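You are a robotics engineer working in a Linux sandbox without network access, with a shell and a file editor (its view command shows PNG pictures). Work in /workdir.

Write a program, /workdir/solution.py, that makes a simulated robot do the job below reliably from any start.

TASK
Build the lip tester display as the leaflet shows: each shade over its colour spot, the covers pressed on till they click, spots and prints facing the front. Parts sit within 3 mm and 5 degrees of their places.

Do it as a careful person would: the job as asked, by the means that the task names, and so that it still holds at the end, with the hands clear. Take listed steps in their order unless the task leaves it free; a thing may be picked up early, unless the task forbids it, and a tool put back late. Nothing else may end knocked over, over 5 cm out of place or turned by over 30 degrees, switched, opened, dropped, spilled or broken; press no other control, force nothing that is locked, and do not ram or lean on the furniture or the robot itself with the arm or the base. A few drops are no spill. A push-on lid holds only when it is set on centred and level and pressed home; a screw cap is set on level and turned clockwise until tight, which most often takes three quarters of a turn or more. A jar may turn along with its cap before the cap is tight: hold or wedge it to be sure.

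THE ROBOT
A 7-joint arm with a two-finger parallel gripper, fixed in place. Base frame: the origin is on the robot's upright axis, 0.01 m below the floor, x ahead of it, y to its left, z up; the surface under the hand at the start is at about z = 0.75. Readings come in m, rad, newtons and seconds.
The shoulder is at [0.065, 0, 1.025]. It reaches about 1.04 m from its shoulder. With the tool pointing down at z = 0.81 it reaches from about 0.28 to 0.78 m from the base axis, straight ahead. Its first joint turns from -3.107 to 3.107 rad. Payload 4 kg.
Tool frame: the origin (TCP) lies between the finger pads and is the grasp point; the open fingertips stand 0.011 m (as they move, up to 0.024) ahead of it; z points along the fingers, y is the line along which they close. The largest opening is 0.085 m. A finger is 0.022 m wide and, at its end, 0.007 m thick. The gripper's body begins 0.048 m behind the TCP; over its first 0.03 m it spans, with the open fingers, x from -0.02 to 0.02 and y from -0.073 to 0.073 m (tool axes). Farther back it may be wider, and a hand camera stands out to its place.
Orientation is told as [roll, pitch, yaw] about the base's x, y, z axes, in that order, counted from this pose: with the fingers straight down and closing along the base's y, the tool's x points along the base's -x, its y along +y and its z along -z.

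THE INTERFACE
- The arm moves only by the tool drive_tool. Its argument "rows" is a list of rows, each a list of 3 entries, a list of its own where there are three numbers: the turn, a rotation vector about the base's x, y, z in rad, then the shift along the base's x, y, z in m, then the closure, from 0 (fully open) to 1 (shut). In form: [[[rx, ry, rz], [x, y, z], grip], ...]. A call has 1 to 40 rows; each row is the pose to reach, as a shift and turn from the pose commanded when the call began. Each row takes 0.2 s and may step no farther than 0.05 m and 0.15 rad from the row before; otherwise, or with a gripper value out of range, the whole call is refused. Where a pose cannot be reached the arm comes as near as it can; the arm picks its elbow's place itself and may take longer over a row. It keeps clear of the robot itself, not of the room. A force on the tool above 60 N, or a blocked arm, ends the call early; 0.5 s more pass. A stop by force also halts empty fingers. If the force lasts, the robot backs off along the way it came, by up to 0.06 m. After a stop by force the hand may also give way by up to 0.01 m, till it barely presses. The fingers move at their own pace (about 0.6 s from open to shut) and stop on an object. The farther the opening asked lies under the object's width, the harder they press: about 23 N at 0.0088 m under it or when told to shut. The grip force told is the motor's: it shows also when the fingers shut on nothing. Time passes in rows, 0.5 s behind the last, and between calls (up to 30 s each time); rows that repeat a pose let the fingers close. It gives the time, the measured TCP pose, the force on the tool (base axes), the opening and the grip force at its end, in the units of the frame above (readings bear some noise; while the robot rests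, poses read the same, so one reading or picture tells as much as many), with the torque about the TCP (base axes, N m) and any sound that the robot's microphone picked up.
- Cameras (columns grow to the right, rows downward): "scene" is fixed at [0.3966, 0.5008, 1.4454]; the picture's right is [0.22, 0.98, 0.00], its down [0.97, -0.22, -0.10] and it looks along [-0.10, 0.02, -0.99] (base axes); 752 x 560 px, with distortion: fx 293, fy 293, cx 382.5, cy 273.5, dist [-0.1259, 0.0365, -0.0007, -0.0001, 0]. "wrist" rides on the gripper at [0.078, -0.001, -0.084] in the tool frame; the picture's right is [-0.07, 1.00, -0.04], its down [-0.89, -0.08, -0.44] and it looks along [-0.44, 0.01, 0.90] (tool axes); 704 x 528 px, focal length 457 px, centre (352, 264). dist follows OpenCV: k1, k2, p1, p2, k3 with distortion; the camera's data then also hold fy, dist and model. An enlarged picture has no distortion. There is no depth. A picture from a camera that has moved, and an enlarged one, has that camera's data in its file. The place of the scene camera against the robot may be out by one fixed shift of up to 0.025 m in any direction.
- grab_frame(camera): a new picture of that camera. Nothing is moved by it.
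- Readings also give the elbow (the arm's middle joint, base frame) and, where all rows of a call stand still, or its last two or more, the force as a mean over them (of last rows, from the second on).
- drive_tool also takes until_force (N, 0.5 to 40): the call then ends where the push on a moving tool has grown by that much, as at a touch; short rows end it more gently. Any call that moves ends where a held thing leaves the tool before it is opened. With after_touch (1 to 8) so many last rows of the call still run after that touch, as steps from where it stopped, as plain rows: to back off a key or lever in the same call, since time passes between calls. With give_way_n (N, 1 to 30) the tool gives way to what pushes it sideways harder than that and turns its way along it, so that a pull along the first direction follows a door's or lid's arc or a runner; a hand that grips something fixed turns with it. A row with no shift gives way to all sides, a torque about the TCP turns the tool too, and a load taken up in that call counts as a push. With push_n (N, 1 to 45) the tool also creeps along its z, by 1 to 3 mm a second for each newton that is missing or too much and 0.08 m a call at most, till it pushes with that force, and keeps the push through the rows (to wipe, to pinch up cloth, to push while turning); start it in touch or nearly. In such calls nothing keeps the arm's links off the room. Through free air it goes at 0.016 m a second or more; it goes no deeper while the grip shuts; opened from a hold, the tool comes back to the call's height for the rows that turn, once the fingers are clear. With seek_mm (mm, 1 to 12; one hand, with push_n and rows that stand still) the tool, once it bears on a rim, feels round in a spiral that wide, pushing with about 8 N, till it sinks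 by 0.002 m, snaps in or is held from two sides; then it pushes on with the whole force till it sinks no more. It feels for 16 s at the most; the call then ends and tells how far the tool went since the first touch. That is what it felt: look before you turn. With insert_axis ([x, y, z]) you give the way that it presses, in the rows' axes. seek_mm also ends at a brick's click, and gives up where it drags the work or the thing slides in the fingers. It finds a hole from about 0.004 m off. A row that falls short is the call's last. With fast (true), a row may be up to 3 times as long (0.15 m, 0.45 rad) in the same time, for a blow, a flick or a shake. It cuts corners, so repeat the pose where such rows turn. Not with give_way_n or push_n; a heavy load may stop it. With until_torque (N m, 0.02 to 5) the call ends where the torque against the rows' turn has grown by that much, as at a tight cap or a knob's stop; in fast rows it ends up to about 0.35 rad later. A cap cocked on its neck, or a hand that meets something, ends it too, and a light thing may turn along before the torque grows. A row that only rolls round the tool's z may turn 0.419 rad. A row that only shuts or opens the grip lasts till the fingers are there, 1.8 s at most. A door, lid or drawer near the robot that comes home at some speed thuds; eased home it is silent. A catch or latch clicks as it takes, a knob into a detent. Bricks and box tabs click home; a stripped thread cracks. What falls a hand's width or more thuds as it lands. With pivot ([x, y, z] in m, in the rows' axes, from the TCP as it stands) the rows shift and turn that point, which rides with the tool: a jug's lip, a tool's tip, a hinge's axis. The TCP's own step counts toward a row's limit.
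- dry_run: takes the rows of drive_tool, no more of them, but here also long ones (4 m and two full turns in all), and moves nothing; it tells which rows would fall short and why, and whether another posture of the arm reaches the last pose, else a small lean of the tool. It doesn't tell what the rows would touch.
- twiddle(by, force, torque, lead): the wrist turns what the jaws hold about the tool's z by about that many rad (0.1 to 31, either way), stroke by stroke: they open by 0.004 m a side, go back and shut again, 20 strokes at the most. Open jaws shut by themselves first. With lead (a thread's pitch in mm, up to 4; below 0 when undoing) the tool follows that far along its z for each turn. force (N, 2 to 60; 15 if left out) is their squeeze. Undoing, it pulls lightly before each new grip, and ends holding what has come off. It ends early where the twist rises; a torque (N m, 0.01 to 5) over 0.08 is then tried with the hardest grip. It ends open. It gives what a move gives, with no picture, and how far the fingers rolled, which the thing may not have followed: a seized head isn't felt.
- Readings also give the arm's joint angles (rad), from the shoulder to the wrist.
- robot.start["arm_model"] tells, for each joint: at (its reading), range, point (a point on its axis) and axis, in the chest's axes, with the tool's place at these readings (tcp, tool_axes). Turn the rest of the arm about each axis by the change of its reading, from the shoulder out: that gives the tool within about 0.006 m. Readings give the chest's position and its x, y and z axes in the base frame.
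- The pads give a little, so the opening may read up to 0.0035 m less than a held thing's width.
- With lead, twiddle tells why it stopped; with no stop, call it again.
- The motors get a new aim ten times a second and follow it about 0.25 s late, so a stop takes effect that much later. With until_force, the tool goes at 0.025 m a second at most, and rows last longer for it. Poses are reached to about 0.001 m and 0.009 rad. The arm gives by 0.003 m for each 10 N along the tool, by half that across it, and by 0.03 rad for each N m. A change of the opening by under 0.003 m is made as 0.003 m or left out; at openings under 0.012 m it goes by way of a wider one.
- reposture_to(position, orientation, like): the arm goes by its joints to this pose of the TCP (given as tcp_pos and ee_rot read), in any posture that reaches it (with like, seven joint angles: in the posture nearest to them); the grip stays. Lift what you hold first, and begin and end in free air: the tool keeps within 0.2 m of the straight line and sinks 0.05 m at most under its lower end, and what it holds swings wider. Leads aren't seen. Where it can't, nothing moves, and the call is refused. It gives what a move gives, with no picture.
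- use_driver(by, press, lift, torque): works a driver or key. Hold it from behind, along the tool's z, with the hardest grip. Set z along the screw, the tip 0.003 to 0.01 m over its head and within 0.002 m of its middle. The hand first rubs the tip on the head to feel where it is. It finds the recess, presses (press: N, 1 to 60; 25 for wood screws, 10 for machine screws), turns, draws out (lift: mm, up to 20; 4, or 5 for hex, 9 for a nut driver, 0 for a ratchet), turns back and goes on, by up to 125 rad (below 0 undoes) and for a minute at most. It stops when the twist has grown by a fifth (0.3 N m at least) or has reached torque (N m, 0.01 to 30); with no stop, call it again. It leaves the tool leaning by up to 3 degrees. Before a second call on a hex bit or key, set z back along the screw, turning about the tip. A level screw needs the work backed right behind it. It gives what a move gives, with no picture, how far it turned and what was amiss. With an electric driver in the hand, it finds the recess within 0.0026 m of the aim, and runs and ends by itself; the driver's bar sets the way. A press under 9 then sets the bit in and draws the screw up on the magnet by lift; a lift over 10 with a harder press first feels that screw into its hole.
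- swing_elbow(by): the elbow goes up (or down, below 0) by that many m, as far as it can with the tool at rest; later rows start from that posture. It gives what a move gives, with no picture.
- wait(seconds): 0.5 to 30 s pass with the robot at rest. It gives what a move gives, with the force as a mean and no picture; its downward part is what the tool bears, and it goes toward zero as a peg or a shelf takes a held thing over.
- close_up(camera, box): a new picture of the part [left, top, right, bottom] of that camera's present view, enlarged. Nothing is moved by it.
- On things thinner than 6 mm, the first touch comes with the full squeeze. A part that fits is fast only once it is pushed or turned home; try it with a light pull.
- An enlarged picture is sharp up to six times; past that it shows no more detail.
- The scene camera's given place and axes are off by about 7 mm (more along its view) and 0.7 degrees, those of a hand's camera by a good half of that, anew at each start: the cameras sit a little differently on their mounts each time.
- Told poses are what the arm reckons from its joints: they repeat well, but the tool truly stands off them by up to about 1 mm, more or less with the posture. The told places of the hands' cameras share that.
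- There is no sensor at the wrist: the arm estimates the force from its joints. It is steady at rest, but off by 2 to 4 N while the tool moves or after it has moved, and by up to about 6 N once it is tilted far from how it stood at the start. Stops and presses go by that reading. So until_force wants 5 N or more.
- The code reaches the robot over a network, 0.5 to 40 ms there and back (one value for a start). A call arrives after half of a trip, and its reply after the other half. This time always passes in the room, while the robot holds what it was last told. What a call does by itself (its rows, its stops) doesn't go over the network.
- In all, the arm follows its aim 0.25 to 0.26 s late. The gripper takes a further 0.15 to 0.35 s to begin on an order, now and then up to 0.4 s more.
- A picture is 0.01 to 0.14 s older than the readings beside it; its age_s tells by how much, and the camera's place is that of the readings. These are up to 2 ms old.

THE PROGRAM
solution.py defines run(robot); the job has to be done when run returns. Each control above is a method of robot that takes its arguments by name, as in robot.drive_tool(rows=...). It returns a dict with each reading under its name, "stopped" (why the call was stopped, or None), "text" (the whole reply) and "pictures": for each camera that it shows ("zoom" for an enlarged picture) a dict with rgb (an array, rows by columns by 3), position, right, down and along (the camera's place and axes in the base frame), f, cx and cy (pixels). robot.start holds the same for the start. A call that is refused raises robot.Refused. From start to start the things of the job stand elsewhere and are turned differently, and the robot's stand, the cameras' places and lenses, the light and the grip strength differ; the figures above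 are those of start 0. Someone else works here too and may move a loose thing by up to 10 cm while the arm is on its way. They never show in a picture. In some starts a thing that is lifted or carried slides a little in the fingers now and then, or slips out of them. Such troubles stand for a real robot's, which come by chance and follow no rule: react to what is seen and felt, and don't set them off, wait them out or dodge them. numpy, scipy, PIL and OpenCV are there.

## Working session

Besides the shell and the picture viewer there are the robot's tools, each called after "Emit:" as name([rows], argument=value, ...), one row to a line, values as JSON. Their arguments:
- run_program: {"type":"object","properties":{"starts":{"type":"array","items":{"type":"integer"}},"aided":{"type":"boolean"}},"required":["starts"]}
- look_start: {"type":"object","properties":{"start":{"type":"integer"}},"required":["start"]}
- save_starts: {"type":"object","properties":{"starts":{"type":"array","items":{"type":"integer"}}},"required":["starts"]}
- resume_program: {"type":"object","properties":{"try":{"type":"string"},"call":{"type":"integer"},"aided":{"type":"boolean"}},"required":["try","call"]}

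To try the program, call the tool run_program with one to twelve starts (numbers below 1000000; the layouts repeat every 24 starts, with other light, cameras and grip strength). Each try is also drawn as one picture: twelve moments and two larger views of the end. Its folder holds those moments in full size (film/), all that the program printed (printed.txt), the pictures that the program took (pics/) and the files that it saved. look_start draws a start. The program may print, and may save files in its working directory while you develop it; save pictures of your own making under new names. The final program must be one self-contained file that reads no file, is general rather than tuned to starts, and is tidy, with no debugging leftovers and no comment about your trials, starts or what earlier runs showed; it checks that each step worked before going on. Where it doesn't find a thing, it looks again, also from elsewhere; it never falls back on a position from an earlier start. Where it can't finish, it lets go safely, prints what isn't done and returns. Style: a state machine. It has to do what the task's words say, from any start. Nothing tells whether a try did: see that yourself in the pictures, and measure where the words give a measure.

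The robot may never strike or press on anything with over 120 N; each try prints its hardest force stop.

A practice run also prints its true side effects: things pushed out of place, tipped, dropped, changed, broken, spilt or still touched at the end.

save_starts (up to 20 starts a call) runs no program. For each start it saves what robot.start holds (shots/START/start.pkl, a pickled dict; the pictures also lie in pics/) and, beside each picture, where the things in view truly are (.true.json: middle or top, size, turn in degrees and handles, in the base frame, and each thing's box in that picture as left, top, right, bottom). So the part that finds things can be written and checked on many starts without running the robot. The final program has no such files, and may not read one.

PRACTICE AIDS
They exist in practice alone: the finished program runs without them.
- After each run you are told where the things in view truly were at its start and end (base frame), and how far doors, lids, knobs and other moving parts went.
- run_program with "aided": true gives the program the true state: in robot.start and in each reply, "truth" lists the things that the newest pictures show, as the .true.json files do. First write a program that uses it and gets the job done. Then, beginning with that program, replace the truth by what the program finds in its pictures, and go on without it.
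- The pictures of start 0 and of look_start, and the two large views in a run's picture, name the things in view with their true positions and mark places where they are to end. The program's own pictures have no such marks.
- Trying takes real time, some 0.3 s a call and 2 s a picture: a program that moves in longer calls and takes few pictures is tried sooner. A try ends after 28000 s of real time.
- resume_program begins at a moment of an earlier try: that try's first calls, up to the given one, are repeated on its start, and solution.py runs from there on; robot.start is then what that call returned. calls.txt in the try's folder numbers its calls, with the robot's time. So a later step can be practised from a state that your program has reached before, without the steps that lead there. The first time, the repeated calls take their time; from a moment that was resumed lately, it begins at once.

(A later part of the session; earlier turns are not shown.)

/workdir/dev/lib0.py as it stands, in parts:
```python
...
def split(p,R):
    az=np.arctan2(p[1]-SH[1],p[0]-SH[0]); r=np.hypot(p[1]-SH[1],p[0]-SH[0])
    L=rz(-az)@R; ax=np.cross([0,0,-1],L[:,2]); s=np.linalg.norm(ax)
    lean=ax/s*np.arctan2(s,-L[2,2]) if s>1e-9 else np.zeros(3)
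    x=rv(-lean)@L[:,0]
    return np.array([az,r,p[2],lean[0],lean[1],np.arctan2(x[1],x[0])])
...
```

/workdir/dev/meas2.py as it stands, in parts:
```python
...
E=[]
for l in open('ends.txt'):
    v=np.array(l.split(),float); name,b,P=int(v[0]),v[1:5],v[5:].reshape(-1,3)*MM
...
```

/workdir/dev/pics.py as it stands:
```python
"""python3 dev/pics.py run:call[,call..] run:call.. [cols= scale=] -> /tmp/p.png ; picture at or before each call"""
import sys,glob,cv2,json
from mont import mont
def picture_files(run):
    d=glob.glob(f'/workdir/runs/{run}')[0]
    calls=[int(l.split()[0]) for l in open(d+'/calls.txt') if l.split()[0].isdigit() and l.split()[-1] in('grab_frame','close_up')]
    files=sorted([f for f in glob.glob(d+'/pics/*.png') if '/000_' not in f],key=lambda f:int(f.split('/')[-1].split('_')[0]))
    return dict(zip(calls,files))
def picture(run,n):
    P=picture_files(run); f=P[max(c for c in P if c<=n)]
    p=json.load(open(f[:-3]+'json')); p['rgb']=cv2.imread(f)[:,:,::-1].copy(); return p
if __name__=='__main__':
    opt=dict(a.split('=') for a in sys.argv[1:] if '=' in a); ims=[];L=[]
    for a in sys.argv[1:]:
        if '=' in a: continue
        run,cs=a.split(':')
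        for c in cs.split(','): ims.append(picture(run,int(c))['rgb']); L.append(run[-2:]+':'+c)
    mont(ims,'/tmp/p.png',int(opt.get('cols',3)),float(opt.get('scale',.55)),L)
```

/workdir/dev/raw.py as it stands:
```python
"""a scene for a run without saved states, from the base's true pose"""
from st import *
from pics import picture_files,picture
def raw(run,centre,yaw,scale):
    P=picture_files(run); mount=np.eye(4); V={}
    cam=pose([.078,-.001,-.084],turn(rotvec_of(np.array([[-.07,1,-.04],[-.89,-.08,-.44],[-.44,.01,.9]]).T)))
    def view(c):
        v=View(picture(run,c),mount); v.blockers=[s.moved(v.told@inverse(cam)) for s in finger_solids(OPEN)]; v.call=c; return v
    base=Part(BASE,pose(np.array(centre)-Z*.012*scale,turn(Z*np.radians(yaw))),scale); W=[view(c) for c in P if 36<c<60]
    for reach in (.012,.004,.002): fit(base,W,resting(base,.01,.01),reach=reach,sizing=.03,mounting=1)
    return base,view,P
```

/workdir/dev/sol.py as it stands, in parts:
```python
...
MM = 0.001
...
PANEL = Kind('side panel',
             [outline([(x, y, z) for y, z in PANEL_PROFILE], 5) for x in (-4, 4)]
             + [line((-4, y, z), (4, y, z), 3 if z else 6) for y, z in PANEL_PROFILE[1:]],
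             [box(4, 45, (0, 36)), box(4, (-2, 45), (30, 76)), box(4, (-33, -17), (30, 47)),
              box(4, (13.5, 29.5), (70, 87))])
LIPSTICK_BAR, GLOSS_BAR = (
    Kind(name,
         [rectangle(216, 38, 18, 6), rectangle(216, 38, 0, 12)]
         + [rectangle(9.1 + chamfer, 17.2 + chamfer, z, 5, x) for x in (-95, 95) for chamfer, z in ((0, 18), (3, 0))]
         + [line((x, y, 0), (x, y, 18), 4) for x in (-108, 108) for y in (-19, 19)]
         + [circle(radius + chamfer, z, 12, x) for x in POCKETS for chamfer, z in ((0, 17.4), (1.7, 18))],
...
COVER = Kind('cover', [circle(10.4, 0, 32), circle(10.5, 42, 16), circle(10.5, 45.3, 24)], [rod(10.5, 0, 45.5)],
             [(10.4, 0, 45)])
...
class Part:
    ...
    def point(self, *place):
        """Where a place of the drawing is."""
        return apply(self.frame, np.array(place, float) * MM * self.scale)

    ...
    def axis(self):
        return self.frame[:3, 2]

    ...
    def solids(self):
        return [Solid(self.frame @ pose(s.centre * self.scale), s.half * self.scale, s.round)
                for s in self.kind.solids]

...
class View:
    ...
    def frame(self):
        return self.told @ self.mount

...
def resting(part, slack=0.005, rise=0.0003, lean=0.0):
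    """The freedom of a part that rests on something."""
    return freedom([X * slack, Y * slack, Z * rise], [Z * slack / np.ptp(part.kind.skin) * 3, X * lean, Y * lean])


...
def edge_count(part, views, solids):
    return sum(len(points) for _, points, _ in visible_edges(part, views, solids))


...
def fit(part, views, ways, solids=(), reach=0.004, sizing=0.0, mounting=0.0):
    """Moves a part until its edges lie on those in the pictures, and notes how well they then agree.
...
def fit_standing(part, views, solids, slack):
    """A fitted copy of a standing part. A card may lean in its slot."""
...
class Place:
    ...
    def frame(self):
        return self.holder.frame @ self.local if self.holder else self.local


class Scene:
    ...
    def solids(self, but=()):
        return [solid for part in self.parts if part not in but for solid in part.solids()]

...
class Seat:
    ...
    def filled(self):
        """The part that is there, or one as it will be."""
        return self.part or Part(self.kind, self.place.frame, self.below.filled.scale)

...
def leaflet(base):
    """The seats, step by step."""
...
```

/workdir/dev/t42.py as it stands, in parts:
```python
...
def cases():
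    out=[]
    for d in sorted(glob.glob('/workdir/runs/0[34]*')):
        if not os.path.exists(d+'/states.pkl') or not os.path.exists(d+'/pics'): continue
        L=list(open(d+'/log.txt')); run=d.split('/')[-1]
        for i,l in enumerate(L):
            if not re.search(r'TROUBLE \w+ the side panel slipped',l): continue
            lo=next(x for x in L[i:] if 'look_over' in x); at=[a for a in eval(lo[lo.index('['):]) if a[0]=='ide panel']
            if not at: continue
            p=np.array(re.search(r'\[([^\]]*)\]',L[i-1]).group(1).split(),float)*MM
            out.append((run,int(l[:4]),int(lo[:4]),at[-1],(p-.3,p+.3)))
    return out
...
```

```bash
cd /workdir/dev && export OMP_NUM_THREADS=1 && cat > t45.py <<'E'
from raw import *
np.set_printoptions(precision=1)
ends={int(l.split()[0]):np.array(l.split()[1:5],float) for l in open('ends.txt')}
for n in map(int,sys.argv[1:]):
    run=f'05*_start{n}'; b=ends[n]
    base,view,P=raw(run,b[:3]*MM,b[3],1.0)
    for r in (.012,.004,.002): fit(base,[view(c) for c in P if 36<c<60],resting(base,.01,.01),reach=r,sizing=.03,mounting=1)
    calls=[l.split() for l in open(glob.glob('/workdir/runs/'+run)[0]+'/calls.txt') if l.split()[0].isdigit()]
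    T={int(c[0]):float(c[1]) for c in calls}; waits=[int(c[0]) for c in calls if c[-1]=='wait']
    seats=list(itertools.chain(*leaflet(base))); H=seats[-1].filled; others=base.solids()+[s for x in seats[:-1] for s in x.filled.solids()]
    print(n,'base %.2f %.3f'%(base.match,base.scale),'waits',waits)
    for c in P:
        if c>waits[0]:
            v=view(c)
            if c-1 in waits or c-2 in waits: v.blockers=[]
            if edge_count(H,[v],others)<30: continue
            f=fit_standing(H,[v],others,.002)
            if f.match>.6: print('  ',c,T[c],'m%.2f'%f.match,(f.centre-H.centre)@base.frame[:3,:3]*1e3,'lean %.3f'%(f.axis@base.frame[:3,1]),'top %.1f'%((f.point(0,0,200)-H.point(0,0,200))@base.frame[:3,1]*1e3))
E
python3 t45.py 313 312 300
```

```text
313 base 0.56 1.021 waits [508, 511]
   515 886.5 m0.62 [-0.  -2.9  0. ] lean -0.025 top -5.4
   549 950.1 m0.64 [-0.   0.7  0. ] lean 0.006 top 1.4
312 base 0.88 1.049 waits [466, 469, 475, 478, 484, 487, 493, 496]
   470 773.4 m0.84 [ 0.6 -4.4  0. ] lean -0.045 top -9.2
   479 795.1 m0.75 [ 0.2 -4.4  0. ] lean -0.046 top -9.2
   488 816.9 m0.78 [0.2 3.6 0. ] lean 0.046 top 8.5
   497 838.6 m0.87 [ 0.5 -0.3  0. ] lean -0.002 top -0.5
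   498 838.7 m0.87 [ 0.5 -0.3  0. ] lean -0.002 top -0.5
   500 842.4 m0.89 [ 0.4 -0.5  0. ] lean -0.002 top -0.7
   502 844.4 m0.94 [-0.5 -0.5  0. ] lean -0.002 top -0.7
300 base 0.80 1.038 waits [594, 597]
   598 1025.9 m0.83 [ 0.9 -0.6  0. ] lean -0.001 top -0.7
   599 1025.9 m0.83 [ 0.9 -0.6  0. ] lean -0.001 top -0.7
   601 1028.2 m0.89 [ 0.9 -0.5  0. ] lean -0.004 top -0.9
   637 1091.8 m0.89 [ 0.8 -0.4  0. ] lean -0.004 top -0.9
```

```bash
cd /workdir/dev && export OMP_NUM_THREADS=1 && sed -i "s/raw(run,b\[:3\]\*MM,b\[3\],1.0)/raw(run,b[:3]*MM,b[3],dict(zip(range(300,314),[1.044,1.02,1.008,1.017,.943,.94,.983,.934,.973,1.009,.96,1.065,1.049,1.077]))[n])/" t45.py && (python3 t45.py 313 311 301 302 303 304 > /tmp/a.txt & python3 t45.py 305 306 307 308 309 310 > /tmp/b.txt; wait; cat /tmp/a.txt /tmp/b.txt)
```

```text
313 base 0.89 1.074 waits [508, 511]
   512 883.9 m0.66 [ 0.3 -2.9  0. ] lean -0.015 top -4.6
   513 884.0 m0.72 [ 0.3 -3.1  0. ] lean -0.015 top -4.6
   515 886.5 m0.83 [ 0.1 -2.4  0.1] lean -0.028 top -5.4
   517 889.4 m0.88 [ 0.5 -2.4  0. ] lean -0.021 top -4.6
   549 950.1 m0.92 [ 1.1 -2.8  0.1] lean -0.021 top -5.0
311 base 0.87 1.061 waits [576, 579]
   580 1077.1 m0.79 [ 1.2 -1.7  0.1] lean -0.019 top -3.7
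   581 1077.2 m0.79 [ 1.1 -1.7  0.1] lean -0.019 top -3.7
   583 1079.9 m0.89 [-0.  -1.7  0.1] lean -0.022 top -4.0
   589 1089.5 m0.88 [ 0.1 -1.7  0.1] lean -0.021 top -3.9
   591 1091.7 m0.89 [ 0.6 -1.7  0.1] lean -0.020 top -3.8
301 base 0.83 1.021 waits [498, 501]
   502 853.8 m0.90 [ 0.5 -0.2  0. ] lean 0.001 top -0.1
   503 853.9 m0.90 [ 0.5 -0.2  0. ] lean 0.001 top -0.1
   505 856.0 m0.92 [-1.1 -0.1  0. ] lean 0.001 top -0.0
   507 858.2 m0.89 [-0.  -0.3  0.1] lean -0.004 top -0.8
302 base 0.93 1.007 waits [455, 458]
   459 765.0 m0.91 [ 0.2 -0.4  0. ] lean -0.003 top -0.6
   460 765.0 m0.91 [ 0.2 -0.3  0. ] lean -0.003 top -0.6
   462 769.9 m0.93 [-0.9 -0.5  0. ] lean -0.000 top -0.5
   464 772.1 m0.89 [-0.4 -0.1  0.1] lean -0.007 top -0.8
303 base 0.88 1.017 waits [598, 601, 607, 610]
   602 1047.3 m0.84 [ 0.8 -2.2  0.1] lean -0.021 top -4.4
   611 1068.9 m0.88 [ 0.6 -0.3  0. ] lean -0.004 top -0.7
   612 1069.0 m0.88 [ 0.6 -0.3  0. ] lean -0.004 top -0.7
   614 1072.2 m0.93 [ 0.2 -0.5  0. ] lean -0.004 top -0.9
   617 1077.4 m0.89 [-0.  -0.8  0. ] lean -0.002 top -1.0
304 base 0.92 0.934 waits [508, 511]
   512 888.5 m0.92 [ 0.9 -0.7  0. ] lean -0.000 top -0.7
   513 888.6 m0.92 [ 0.9 -0.6  0. ] lean -0.000 top -0.7
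   515 891.4 m0.85 [0.7 1.1 0. ] lean -0.017 top -0.5
   517 893.5 m0.89 [ 0.  -0.7 -0. ] lean 0.005 top -0.2
   521 901.5 m0.85 [0.8 0.9 0. ] lean -0.014 top -0.4
   523 903.6 m0.90 [-0.3 -1.   0. ] lean -0.000 top -1.0
305 base 0.84 0.942 waits [554, 557]
   558 983.4 m0.81 [-0.3 -0.9  0. ] lean 0.002 top -0.7
   559 983.5 m0.80 [-0.3 -0.9  0. ] lean 0.002 top -0.7
   561 986.1 m0.88 [ 0.1 -0.2  0. ] lean -0.007 top -0.8
   563 988.7 m0.89 [ 0.1 -1.   0.1] lean -0.008 top -1.8
306 base 0.91 0.988 waits [495, 498, 504, 507, 513, 516]
   499 837.9 m0.77 [0.1 3.5 0. ] lean 0.044 top 7.8
   508 859.4 m0.79 [-0.  -4.4  0. ] lean -0.045 top -8.8
   517 881.0 m0.89 [ 0.  -0.4  0. ] lean 0.002 top -0.3
   518 881.0 m0.89 [ 0.  -0.4  0. ] lean 0.001 top -0.3
   520 885.7 m0.94 [-0.9 -0.4  0. ] lean -0.002 top -0.5
   522 888.7 m0.92 [-0.6 -0.8  0.1] lean -0.000 top -0.9
307 base 0.27 0.871 waits [618, 621]
   657 1067.7 m0.73 [ 1.4  4.8 -0. ] lean 0.057 top 9.8
308 base 0.91 0.974 waits [472, 475, 481, 484]
   476 792.0 m0.69 [ 0.8 -4.6  0. ] lean -0.049 top -9.3
   485 813.5 m0.92 [ 0.8 -0.9  0. ] lean 0.002 top -0.7
   486 813.6 m0.92 [ 0.8 -0.9  0. ] lean 0.002 top -0.7
   488 816.0 m0.89 [ 0.2 -0.3  0. ] lean -0.004 top -0.7
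   490 818.1 m0.88 [ 0.5 -0.4  0.1] lean -0.010 top -1.4
309 base 0.92 1.006 waits [527, 530]
   531 846.4 m0.92 [ 2.  -0.1  0. ] lean -0.002 top -0.3
   532 846.5 m0.92 [ 2.  -0.1  0. ] lean -0.002 top -0.3
   534 848.8 m0.73 [ 0.4 -0.4  0. ] lean -0.001 top -0.6
   536 850.7 m0.84 [ 1. -0.  0.] lean 0.002 top 0.2
   540 858.9 m0.91 [ 0.5 -0.3  0. ] lean -0.000 top -0.3
   542 861.1 m0.81 [ 1.2 -0.3  0. ] lean 0.002 top -0.1
310 base 0.94 0.957 waits [533, 536, 542, 545, 551, 554, 560, 563, 569, 572]
   537 893.2 m0.86 [-0.7 -4.1  0. ] lean -0.045 top -8.4
   546 914.7 m0.84 [-0.8 -4.   0. ] lean -0.045 top -8.3
   555 936.2 m0.84 [-0.7  3.7  0.1] lean 0.044 top 7.9
   564 957.9 m0.84 [-0.6 -3.9  0. ] lean -0.044 top -8.2
   573 979.4 m0.93 [-0.8  1.4  0.1] lean -0.014 top 0.1
   574 979.5 m0.93 [-0.8  1.4  0.1] lean -0.014 top 0.1
   576 983.8 m0.89 [0.4 0.4 0. ] lean 0.002 top 0.5
   578 986.2 m0.94 [0. 0. 0.] lean 0.004 top 0.4
```

```bash
cd /workdir/dev && export OMP_NUM_THREADS=1 && cat > t46.py <<'E'
from raw import *
np.set_printoptions(precision=1)
ends={int(l.split()[0]):np.array(l.split()[1:5],float) for l in open('ends.txt')}
K=dict(zip(range(300,314),[1.044,1.02,1.008,1.017,.943,.94,.983,.934,.973,1.009,.96,1.065,1.049,1.077]))
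for n in map(int,sys.argv[1:]):
    run=f'05*_start{n}'; b=ends[n]
    base,view,P=raw(run,b[:3]*MM,b[3],K[n])
    V=[view(c) for c in sorted(P)[-3:]]
    seats=list(itertools.chain(*leaflet(base))); parts=[x.filled for x in seats]
    oth=lambda p:[s for q in parts+[base] if q is not p for s in q.solids()]
    b2=fit_standing(base,V,oth(base),.002); out=[]
    for p in parts:
        if p.kind in (PANEL,LIPSTICK_BAR,GLOSS_BAR,COVER):
            f=fit_standing(p,V,oth(p),.004); out.append(p.kind.name[0]+str(((f.centre-p.centre-b2.centre+base.centre)@base.frame[:3,:2])*1e3)+('' if f.match>.6 else '?'))
    print(n,'base',(b2.centre-base.centre)[:2]*1e3,*out,flush=True)
E
(python3 t46.py 300 301 302 303 304 305 306 > /tmp/a.txt & python3 t46.py 308 309 310 311 312 313 > /tmp/b.txt; wait; cat /tmp/a.txt /tmp/b.txt) | sed -E 's/ +/ /g'; cd ..; for r in 047_start210 047_start208 047_start200; do echo $r; grep -E "refit (check|align) lipstick( bar)? " runs/$r/log.txt | sed -E 's/ +/ /g; s/yaw.*//; s/refit //' | cut -c1-90; done
```

```text
300 base [0.4 0.1] s[-0.4 0.2] s[0.7 2. ] l[1. 0.2] g[0. 0.] c[ 1.2 -0.4] c[1.1 0.4] c[1.6 0.7] c[1.6 0.3]
301 base [-1.1 -0. ] s[0.7 0. ]? s[0.3 0.4] l[0.5 0.8] g[0.7 0.1] c[0.6 0.6] c[1.1 0.4] c[1.4 1.3] c[1.7 0.8]
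302 base [0.2 0. ] s[-0.6 0.7]? s[ 0.3 -0.3] l[-1. 0.9] g[-0.5 -0.3] c[-0.8 1. ] c[-1.6 1.1] c[-1.4 1.2] c[-0.3 1. ]
303 base [-0. 0.1] s[ 0.2 -0.9] s[1.6 1.3] l[-0.3 -0.8] g[ 0.8 -1.1] c[-0.1 -1.5] c[-0. -1.6] c[-0. -1.3] c[ 0.3 -1.2]
304 base [ 0.3 -0.1] s[-0.3 -0.2] s[ 0.5 -0.5] l[ 0.8 -0.6] g[ 0.6 -0.1] c[ 0.6 -0.9] c[ 0.7 -1.5] c[ 1. -0.8] c[ 1.3 -0.4]
305 base [-0.2 0. ] s[-0.5 -0.3] s[ 0.1 -0.1] l[-1.2 -0.5] g[-1.1 -0.6] c[-1.7 -0.7] c[-1.5 -1.2] c[-1.1 -0.5] c[-0.8 -0.4]
306 base [-0.2 0.1] s[-0.5 0.6] s[-0.8 -0.9] l[-0.3 1.3] g[0.1 0.3] c[-0.9 2.2] c[-0.7 1.6] c[-0.4 1.4] c[-0.5 1.8]
308 base [-0.1 0.2] s[-0.6 0.6] s[-0.5 -0.4] l[-0.6 0.4] g[-0.6 -0.4] c[-0.9 0.8] c[-0.5 0. ] c[0.1 1.1] c[-0.8 1. ]
309 base [0.3 0.4] s[-0.4 0.1] s[0.6 0.6] l[0.6 1.2] g[0.7 0.4] c[0.9 1.7] c[1.2 1.5] c[1.4 1.7] c[1.7 1.4]
310 base [ 0.7 -0.3] s[-0.9 0.5] s[0.4 0.4] l[-0.3 1.5] g[-0.5 0.8] c[-1. 2.3] c[-0.6 2.2] c[-0.4 2.3] c[0.2 2.1]
311 base [-0.2 0.4] s[-0.3 -0.4] s[1.8 1.1] l[ 1. -0.1] g[ 0.9 -0.4] c[ 1.2 -0.1] c[ 1.3 -0.5] c[ 1.8 -0.3] c[ 1.8 -0.5]
312 base [-0.1 0.2] s[-0.1 -0.4] s[ 0.4 -1. ] l[ 0.4 -0.7] g[ 0.1 -0.6] c[ 1. -0.5] c[ 0.9 -1. ] c[ 1.2 -0.5] c[ 0.5 -1.1]
313 base [-0.2 0.3] s[-0.7 -0.1] s[0.1 0.3] l[-0.9 -0.1] g[-0.8 0.3] c[-1.8 0.4] c[-1. 0.4] c[-1.5 0.7] c[-1.1 0.2]
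047_start210
 207 370 check lipstick bar 1 0.95 d [ 0.3 -0.2 0.2] err[ 0.4 -0.3 0.6] 
 231 416 align lipstick bar 1 0.92 d [ 0.5 -0.4 0.2] err[-0.4 -0.5 0.6] 
 237 425 check lipstick 1 0.82 d [0.2 0.5 0.1] err[-0.8 0.2 0.7] 
 246 439 align lipstick bar 1 0.86 d [ 0. -0. 0.2] err[-0.9 -0.1 0.6] 
 252 448 check lipstick 1 0.78 d [-0.3 0.1 0. ] err[-0.9 -0.1 0.6] 
 261 461 align lipstick bar 1 0.90 d [0.2 0.3 0.2] err[-0.7 0.2 0.7] 
 267 470 check lipstick 1 0.87 d [0.3 1. 0.1] err[-0.9 -0.1 0.7] 
 276 482 align lipstick bar 1 0.84 d [0.7 0.5 0.2] err[-0.2 0.4 0.6] 
 282 491 check lipstick 1 0.81 d [0.8 0.8 0.1] err[-1. -0.1 0.6] 
 356 599 align lipstick 1 0.77 d [ 0.5 0.9 -0. ] err[-0.5 -0.4 0.6] 
 441 722 align lipstick 1 0.90 d [ 1.1 -0.4 -0. ] err[-0.7 -1.3 0.6] 
047_start208
 205 364 check lipstick bar 1 0.96 d [0.2 0.9 0.1] err[ 0.2 -0. -0.1] 
 234 418 align lipstick bar 1 0.88 d [-0.1 0.8 0.1] err[ 0.8 -0.2 -0.1] 
 240 427 check lipstick 1 0.81 d [-0.2 2. 0. ] err[ 0. 0.3 -0.6] 
 249 440 align lipstick bar 1 0.87 d [-0.1 1.5 0.2] err[ 0.9 0.5 -0.1] 
 255 450 check lipstick 1 0.82 d [0.2 1.6 0. ] err[ 0.3 -0.3 -0.6] 
 264 464 align lipstick bar 1 0.82 d [0.1 1.6 0.2] err[ 0. 0.6 -0.1] 
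 270 473 check lipstick 1 0.78 d [ 0.3 1.9 -0. ] err[ 0.2 -0.1 -0.6] 
 279 488 align lipstick bar 1 0.78 d [-0.1 2. 0.1] err[ 0.8 1. -0.1] 
 285 497 check lipstick 1 0.84 d [-0.1 1. 0. ] err[ 0.6 -0.3 -0.6] 
 359 603 align lipstick 1 0.68 d [-0.4 1.9 -0. ] err[ 0.8 0.3 -0.6] 
 386 645 align lipstick 1 0.76 d [-0.5 1.9 0.2] err[-0.4 0.1 -0.5] 
 415 695 align lipstick 1 0.65 d [0.9 0.8 0.2] err[ 0.7 -1.3 -0.4] 
 442 741 align lipstick 1 0.71 d [-0.6 0.8 0. ] err[ 0. -0.4 -0.6] 
047_start200
 217 383 check lipstick bar 1 0.93 d [1.6 0.3 0.1] err[ 0.3 -0.2 -0.7] 
 241 432 align lipstick bar 1 0.90 d [0.9 0.7 0.1] err[-0.4 0.2 -0.7] 
 247 441 check lipstick 1 0.77 d [1.1 1.5 0. ] err[-0.5 0.2 -1. ] 
 256 455 align lipstick bar 1 0.87 d [1.2 1.2 0.2] err[-0.2 0.7 -0.7] 
 262 464 check lipstick 1 0.75 d [ 0.8 1.1 -0. ] err[-1.3 0. -1. ] 
 271 476 align lipstick bar 1 0.84 d [1. 1.4 0.2] err[-0.3 0.9 -0.6] 
 277 485 check lipstick 1 0.84 d [0.8 2.5 0. ] err[-0.8 0.6 -1. ] 
 286 498 align lipstick bar 1 0.80 d [0.7 2. 0.1] err[-0.6 0.5 -0.7] 
 292 506 check lipstick 1 0.84 d [0.7 2.6 0. ] err[-0.3 -0.1 -1. ] 
 366 614 align lipstick 1 0.56 d [-0.8 0.6 -0. ] err[-2.4 -1.7 -1. ] 
 395 660 align lipstick 1 0.68 d [1.4 2. 0.1] err[ 0.3 -0.1 -0.9] 
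 430 721 align lipstick 1 0.64 d [-0.5 1.7 0.1] err[-2. -0.2 -1. ] 
 489 836 align lipstick 1 0.62 d [0.2 4.2 0.1] err[-1. 2.5 -1.1] 
 585 1013 align lipstick 1 0.69 d [0.6 3. 0.1] err[-0.3 1.7 -1.2] 
```

```bash
cd /workdir && md5sum solution.py && wc -l solution.py && ls && ls src dev | head -100 && grep -n "def straighten" -A60 src/80_job*
```

```text
6e23a7e9c2045024872d78e8a69b2537  solution.py
2417 solution.py
build.py
dev
pics
resume.py
runs
shots
solution.py
src
start0
dev:
__pycache__
a.py
at.py
big.pkl
cases.py
col.py
data.py
debug_tail.py
drop.py
drops.py
e1.py
e2.py
e3.py
e9.py
ed.py
ends.txt
exp0.py
lib0.py
lost.py
lyc.py
meas.py
meas2.py
mkdrop.sh
mont.py
mt18.npy
pics.py
raw.py
sol.py
st.py
stats.py
sum.py
sw.py
t1.py
t10.py
t11.py
t12.py
t13.py
t14.py
t15.py
t16.py
t17.py
t18.py
t19.py
t2.py
t20.py
t21.py
t22.py
t23.py
t3.py
t30.py
t31.py
t32.py
t33.py
t34.py
t35.py
t36.py
t37.py
t38.py
t39.py
t4.py
t40.py
t41.py
t42.py
t43.py
t44.py
t45.py
t46.py
t5.py
t6.py
t7.py
t8.py
t9.py
vis0.py
x1_tail.py

src:
10_head.py
20_kit.py
30_vision.py
40_scene.py
50_plan.py
60_arm.py
70_scout.py
80_job.py
405:    def straighten(self):
406-        """If the header has come to lean in its slot, it is pinched upright and let go once more."""
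407-        arm, home = self.arm, self.transfer.release @ self.transfer.grip.frame
408-        arm.rest(3)
409-        seen = self.scout.glance(self.part, 0.6)
410-        self.tries[self.part] += 1
411-        if seen is None or between(seen[:3, 2], Z) < 0.021 or self.tries[self.part] > 8:
412-            return self.check
413-        arm.opening, self.hover = 0.032, arm.frame
414-        arm.line_to(shifted(home, Z * HOVER), 0.005)
415-        arm.line_to(shifted(home, Z * 0.003), 0.005, until_force=8)
416-        arm.open_to(0)
417-        return self.release
418-
419-    def press(self):
420-        """Presses a cover home with the shut fingertips, unless it has clicked already."""
421-        cover, arm = self.part, self.arm
422-        if 'snap' in arm.sounds:
423-            return self.check
424-        top = plan_press(cover, self.scene.obstacles([cover, cover.holder]))
425-        if top is None:
426-            raise Trouble('the fingertips cannot get onto the cover')
427-        arm.opening = 0
428-        self.scout.travel(shifted(top, Z * 0.035))
429-        if self.scout.glance(cover, 0.45) is None and not self.scout.inspect(cover):
430-            raise Trouble('the cover is not on its lipstick')
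431-        self.scout.travel(shifted(top, Z * 0.02))
432-        self.hover, rest = shifted(top, Z * 0.04), arm.force[2]
433-        arm.line_to(shifted(top, -Z * 0.006), 0.003, until_force=8)
434-        pushed = 0.0
435-        while ('snap' not in arm.sounds and arm.force[2] - rest < 45 and pushed < 0.04
436-               and (arm.frame - top)[2, 3] > -0.004):
437-            arm.shift(-Z * 0.004, 0.0021)
438-            pushed += 0.004
439-        home = 'snap' in arm.sounds or abs((arm.frame - top)[2, 3] + 0.001) < 0.0015 and self.tries[self.seat] > 2
440-        arm.shift(Z * pushed, 0.008)
441-        self.rise()
442-        if not home:
443-            raise Trouble('the cover did not click')
444-        return self.check
445-
446-    def check(self):
447-        """Looks whether the part sits in its place, from more sides if there is any doubt."""
448-        part, scout = self.part, self.scout
449-        plain = self.shortfall < 0.003 and scout.refit(part, [scout.snap()]).match > 0.7
450-        if not plain and not (scout.inspect(part) and self.seat.holds(part)):
451-            part.frame = self.seat.place.frame
452-            raise Trouble(f'the {part.kind.name} does not sit in its place')
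453-        if part.kind in BARS and part.colour is None:
454-            scout.study(part)
455-        self.seat.part = part if self.seat.holds(part) else None
456-        self.arm.sounds.clear()
457-        return self.choose
458-
459-    def rise(self):
460-        """Goes straight back up from among the things."""
461-        hover, self.hover = self.hover, None
462-        if hover is not None:
463-            self.scout.moving(self.arm.shift, Z * (hover - self.arm.frame)[2, 3], 0.009)
464-
465-    # ---- after a trouble
```

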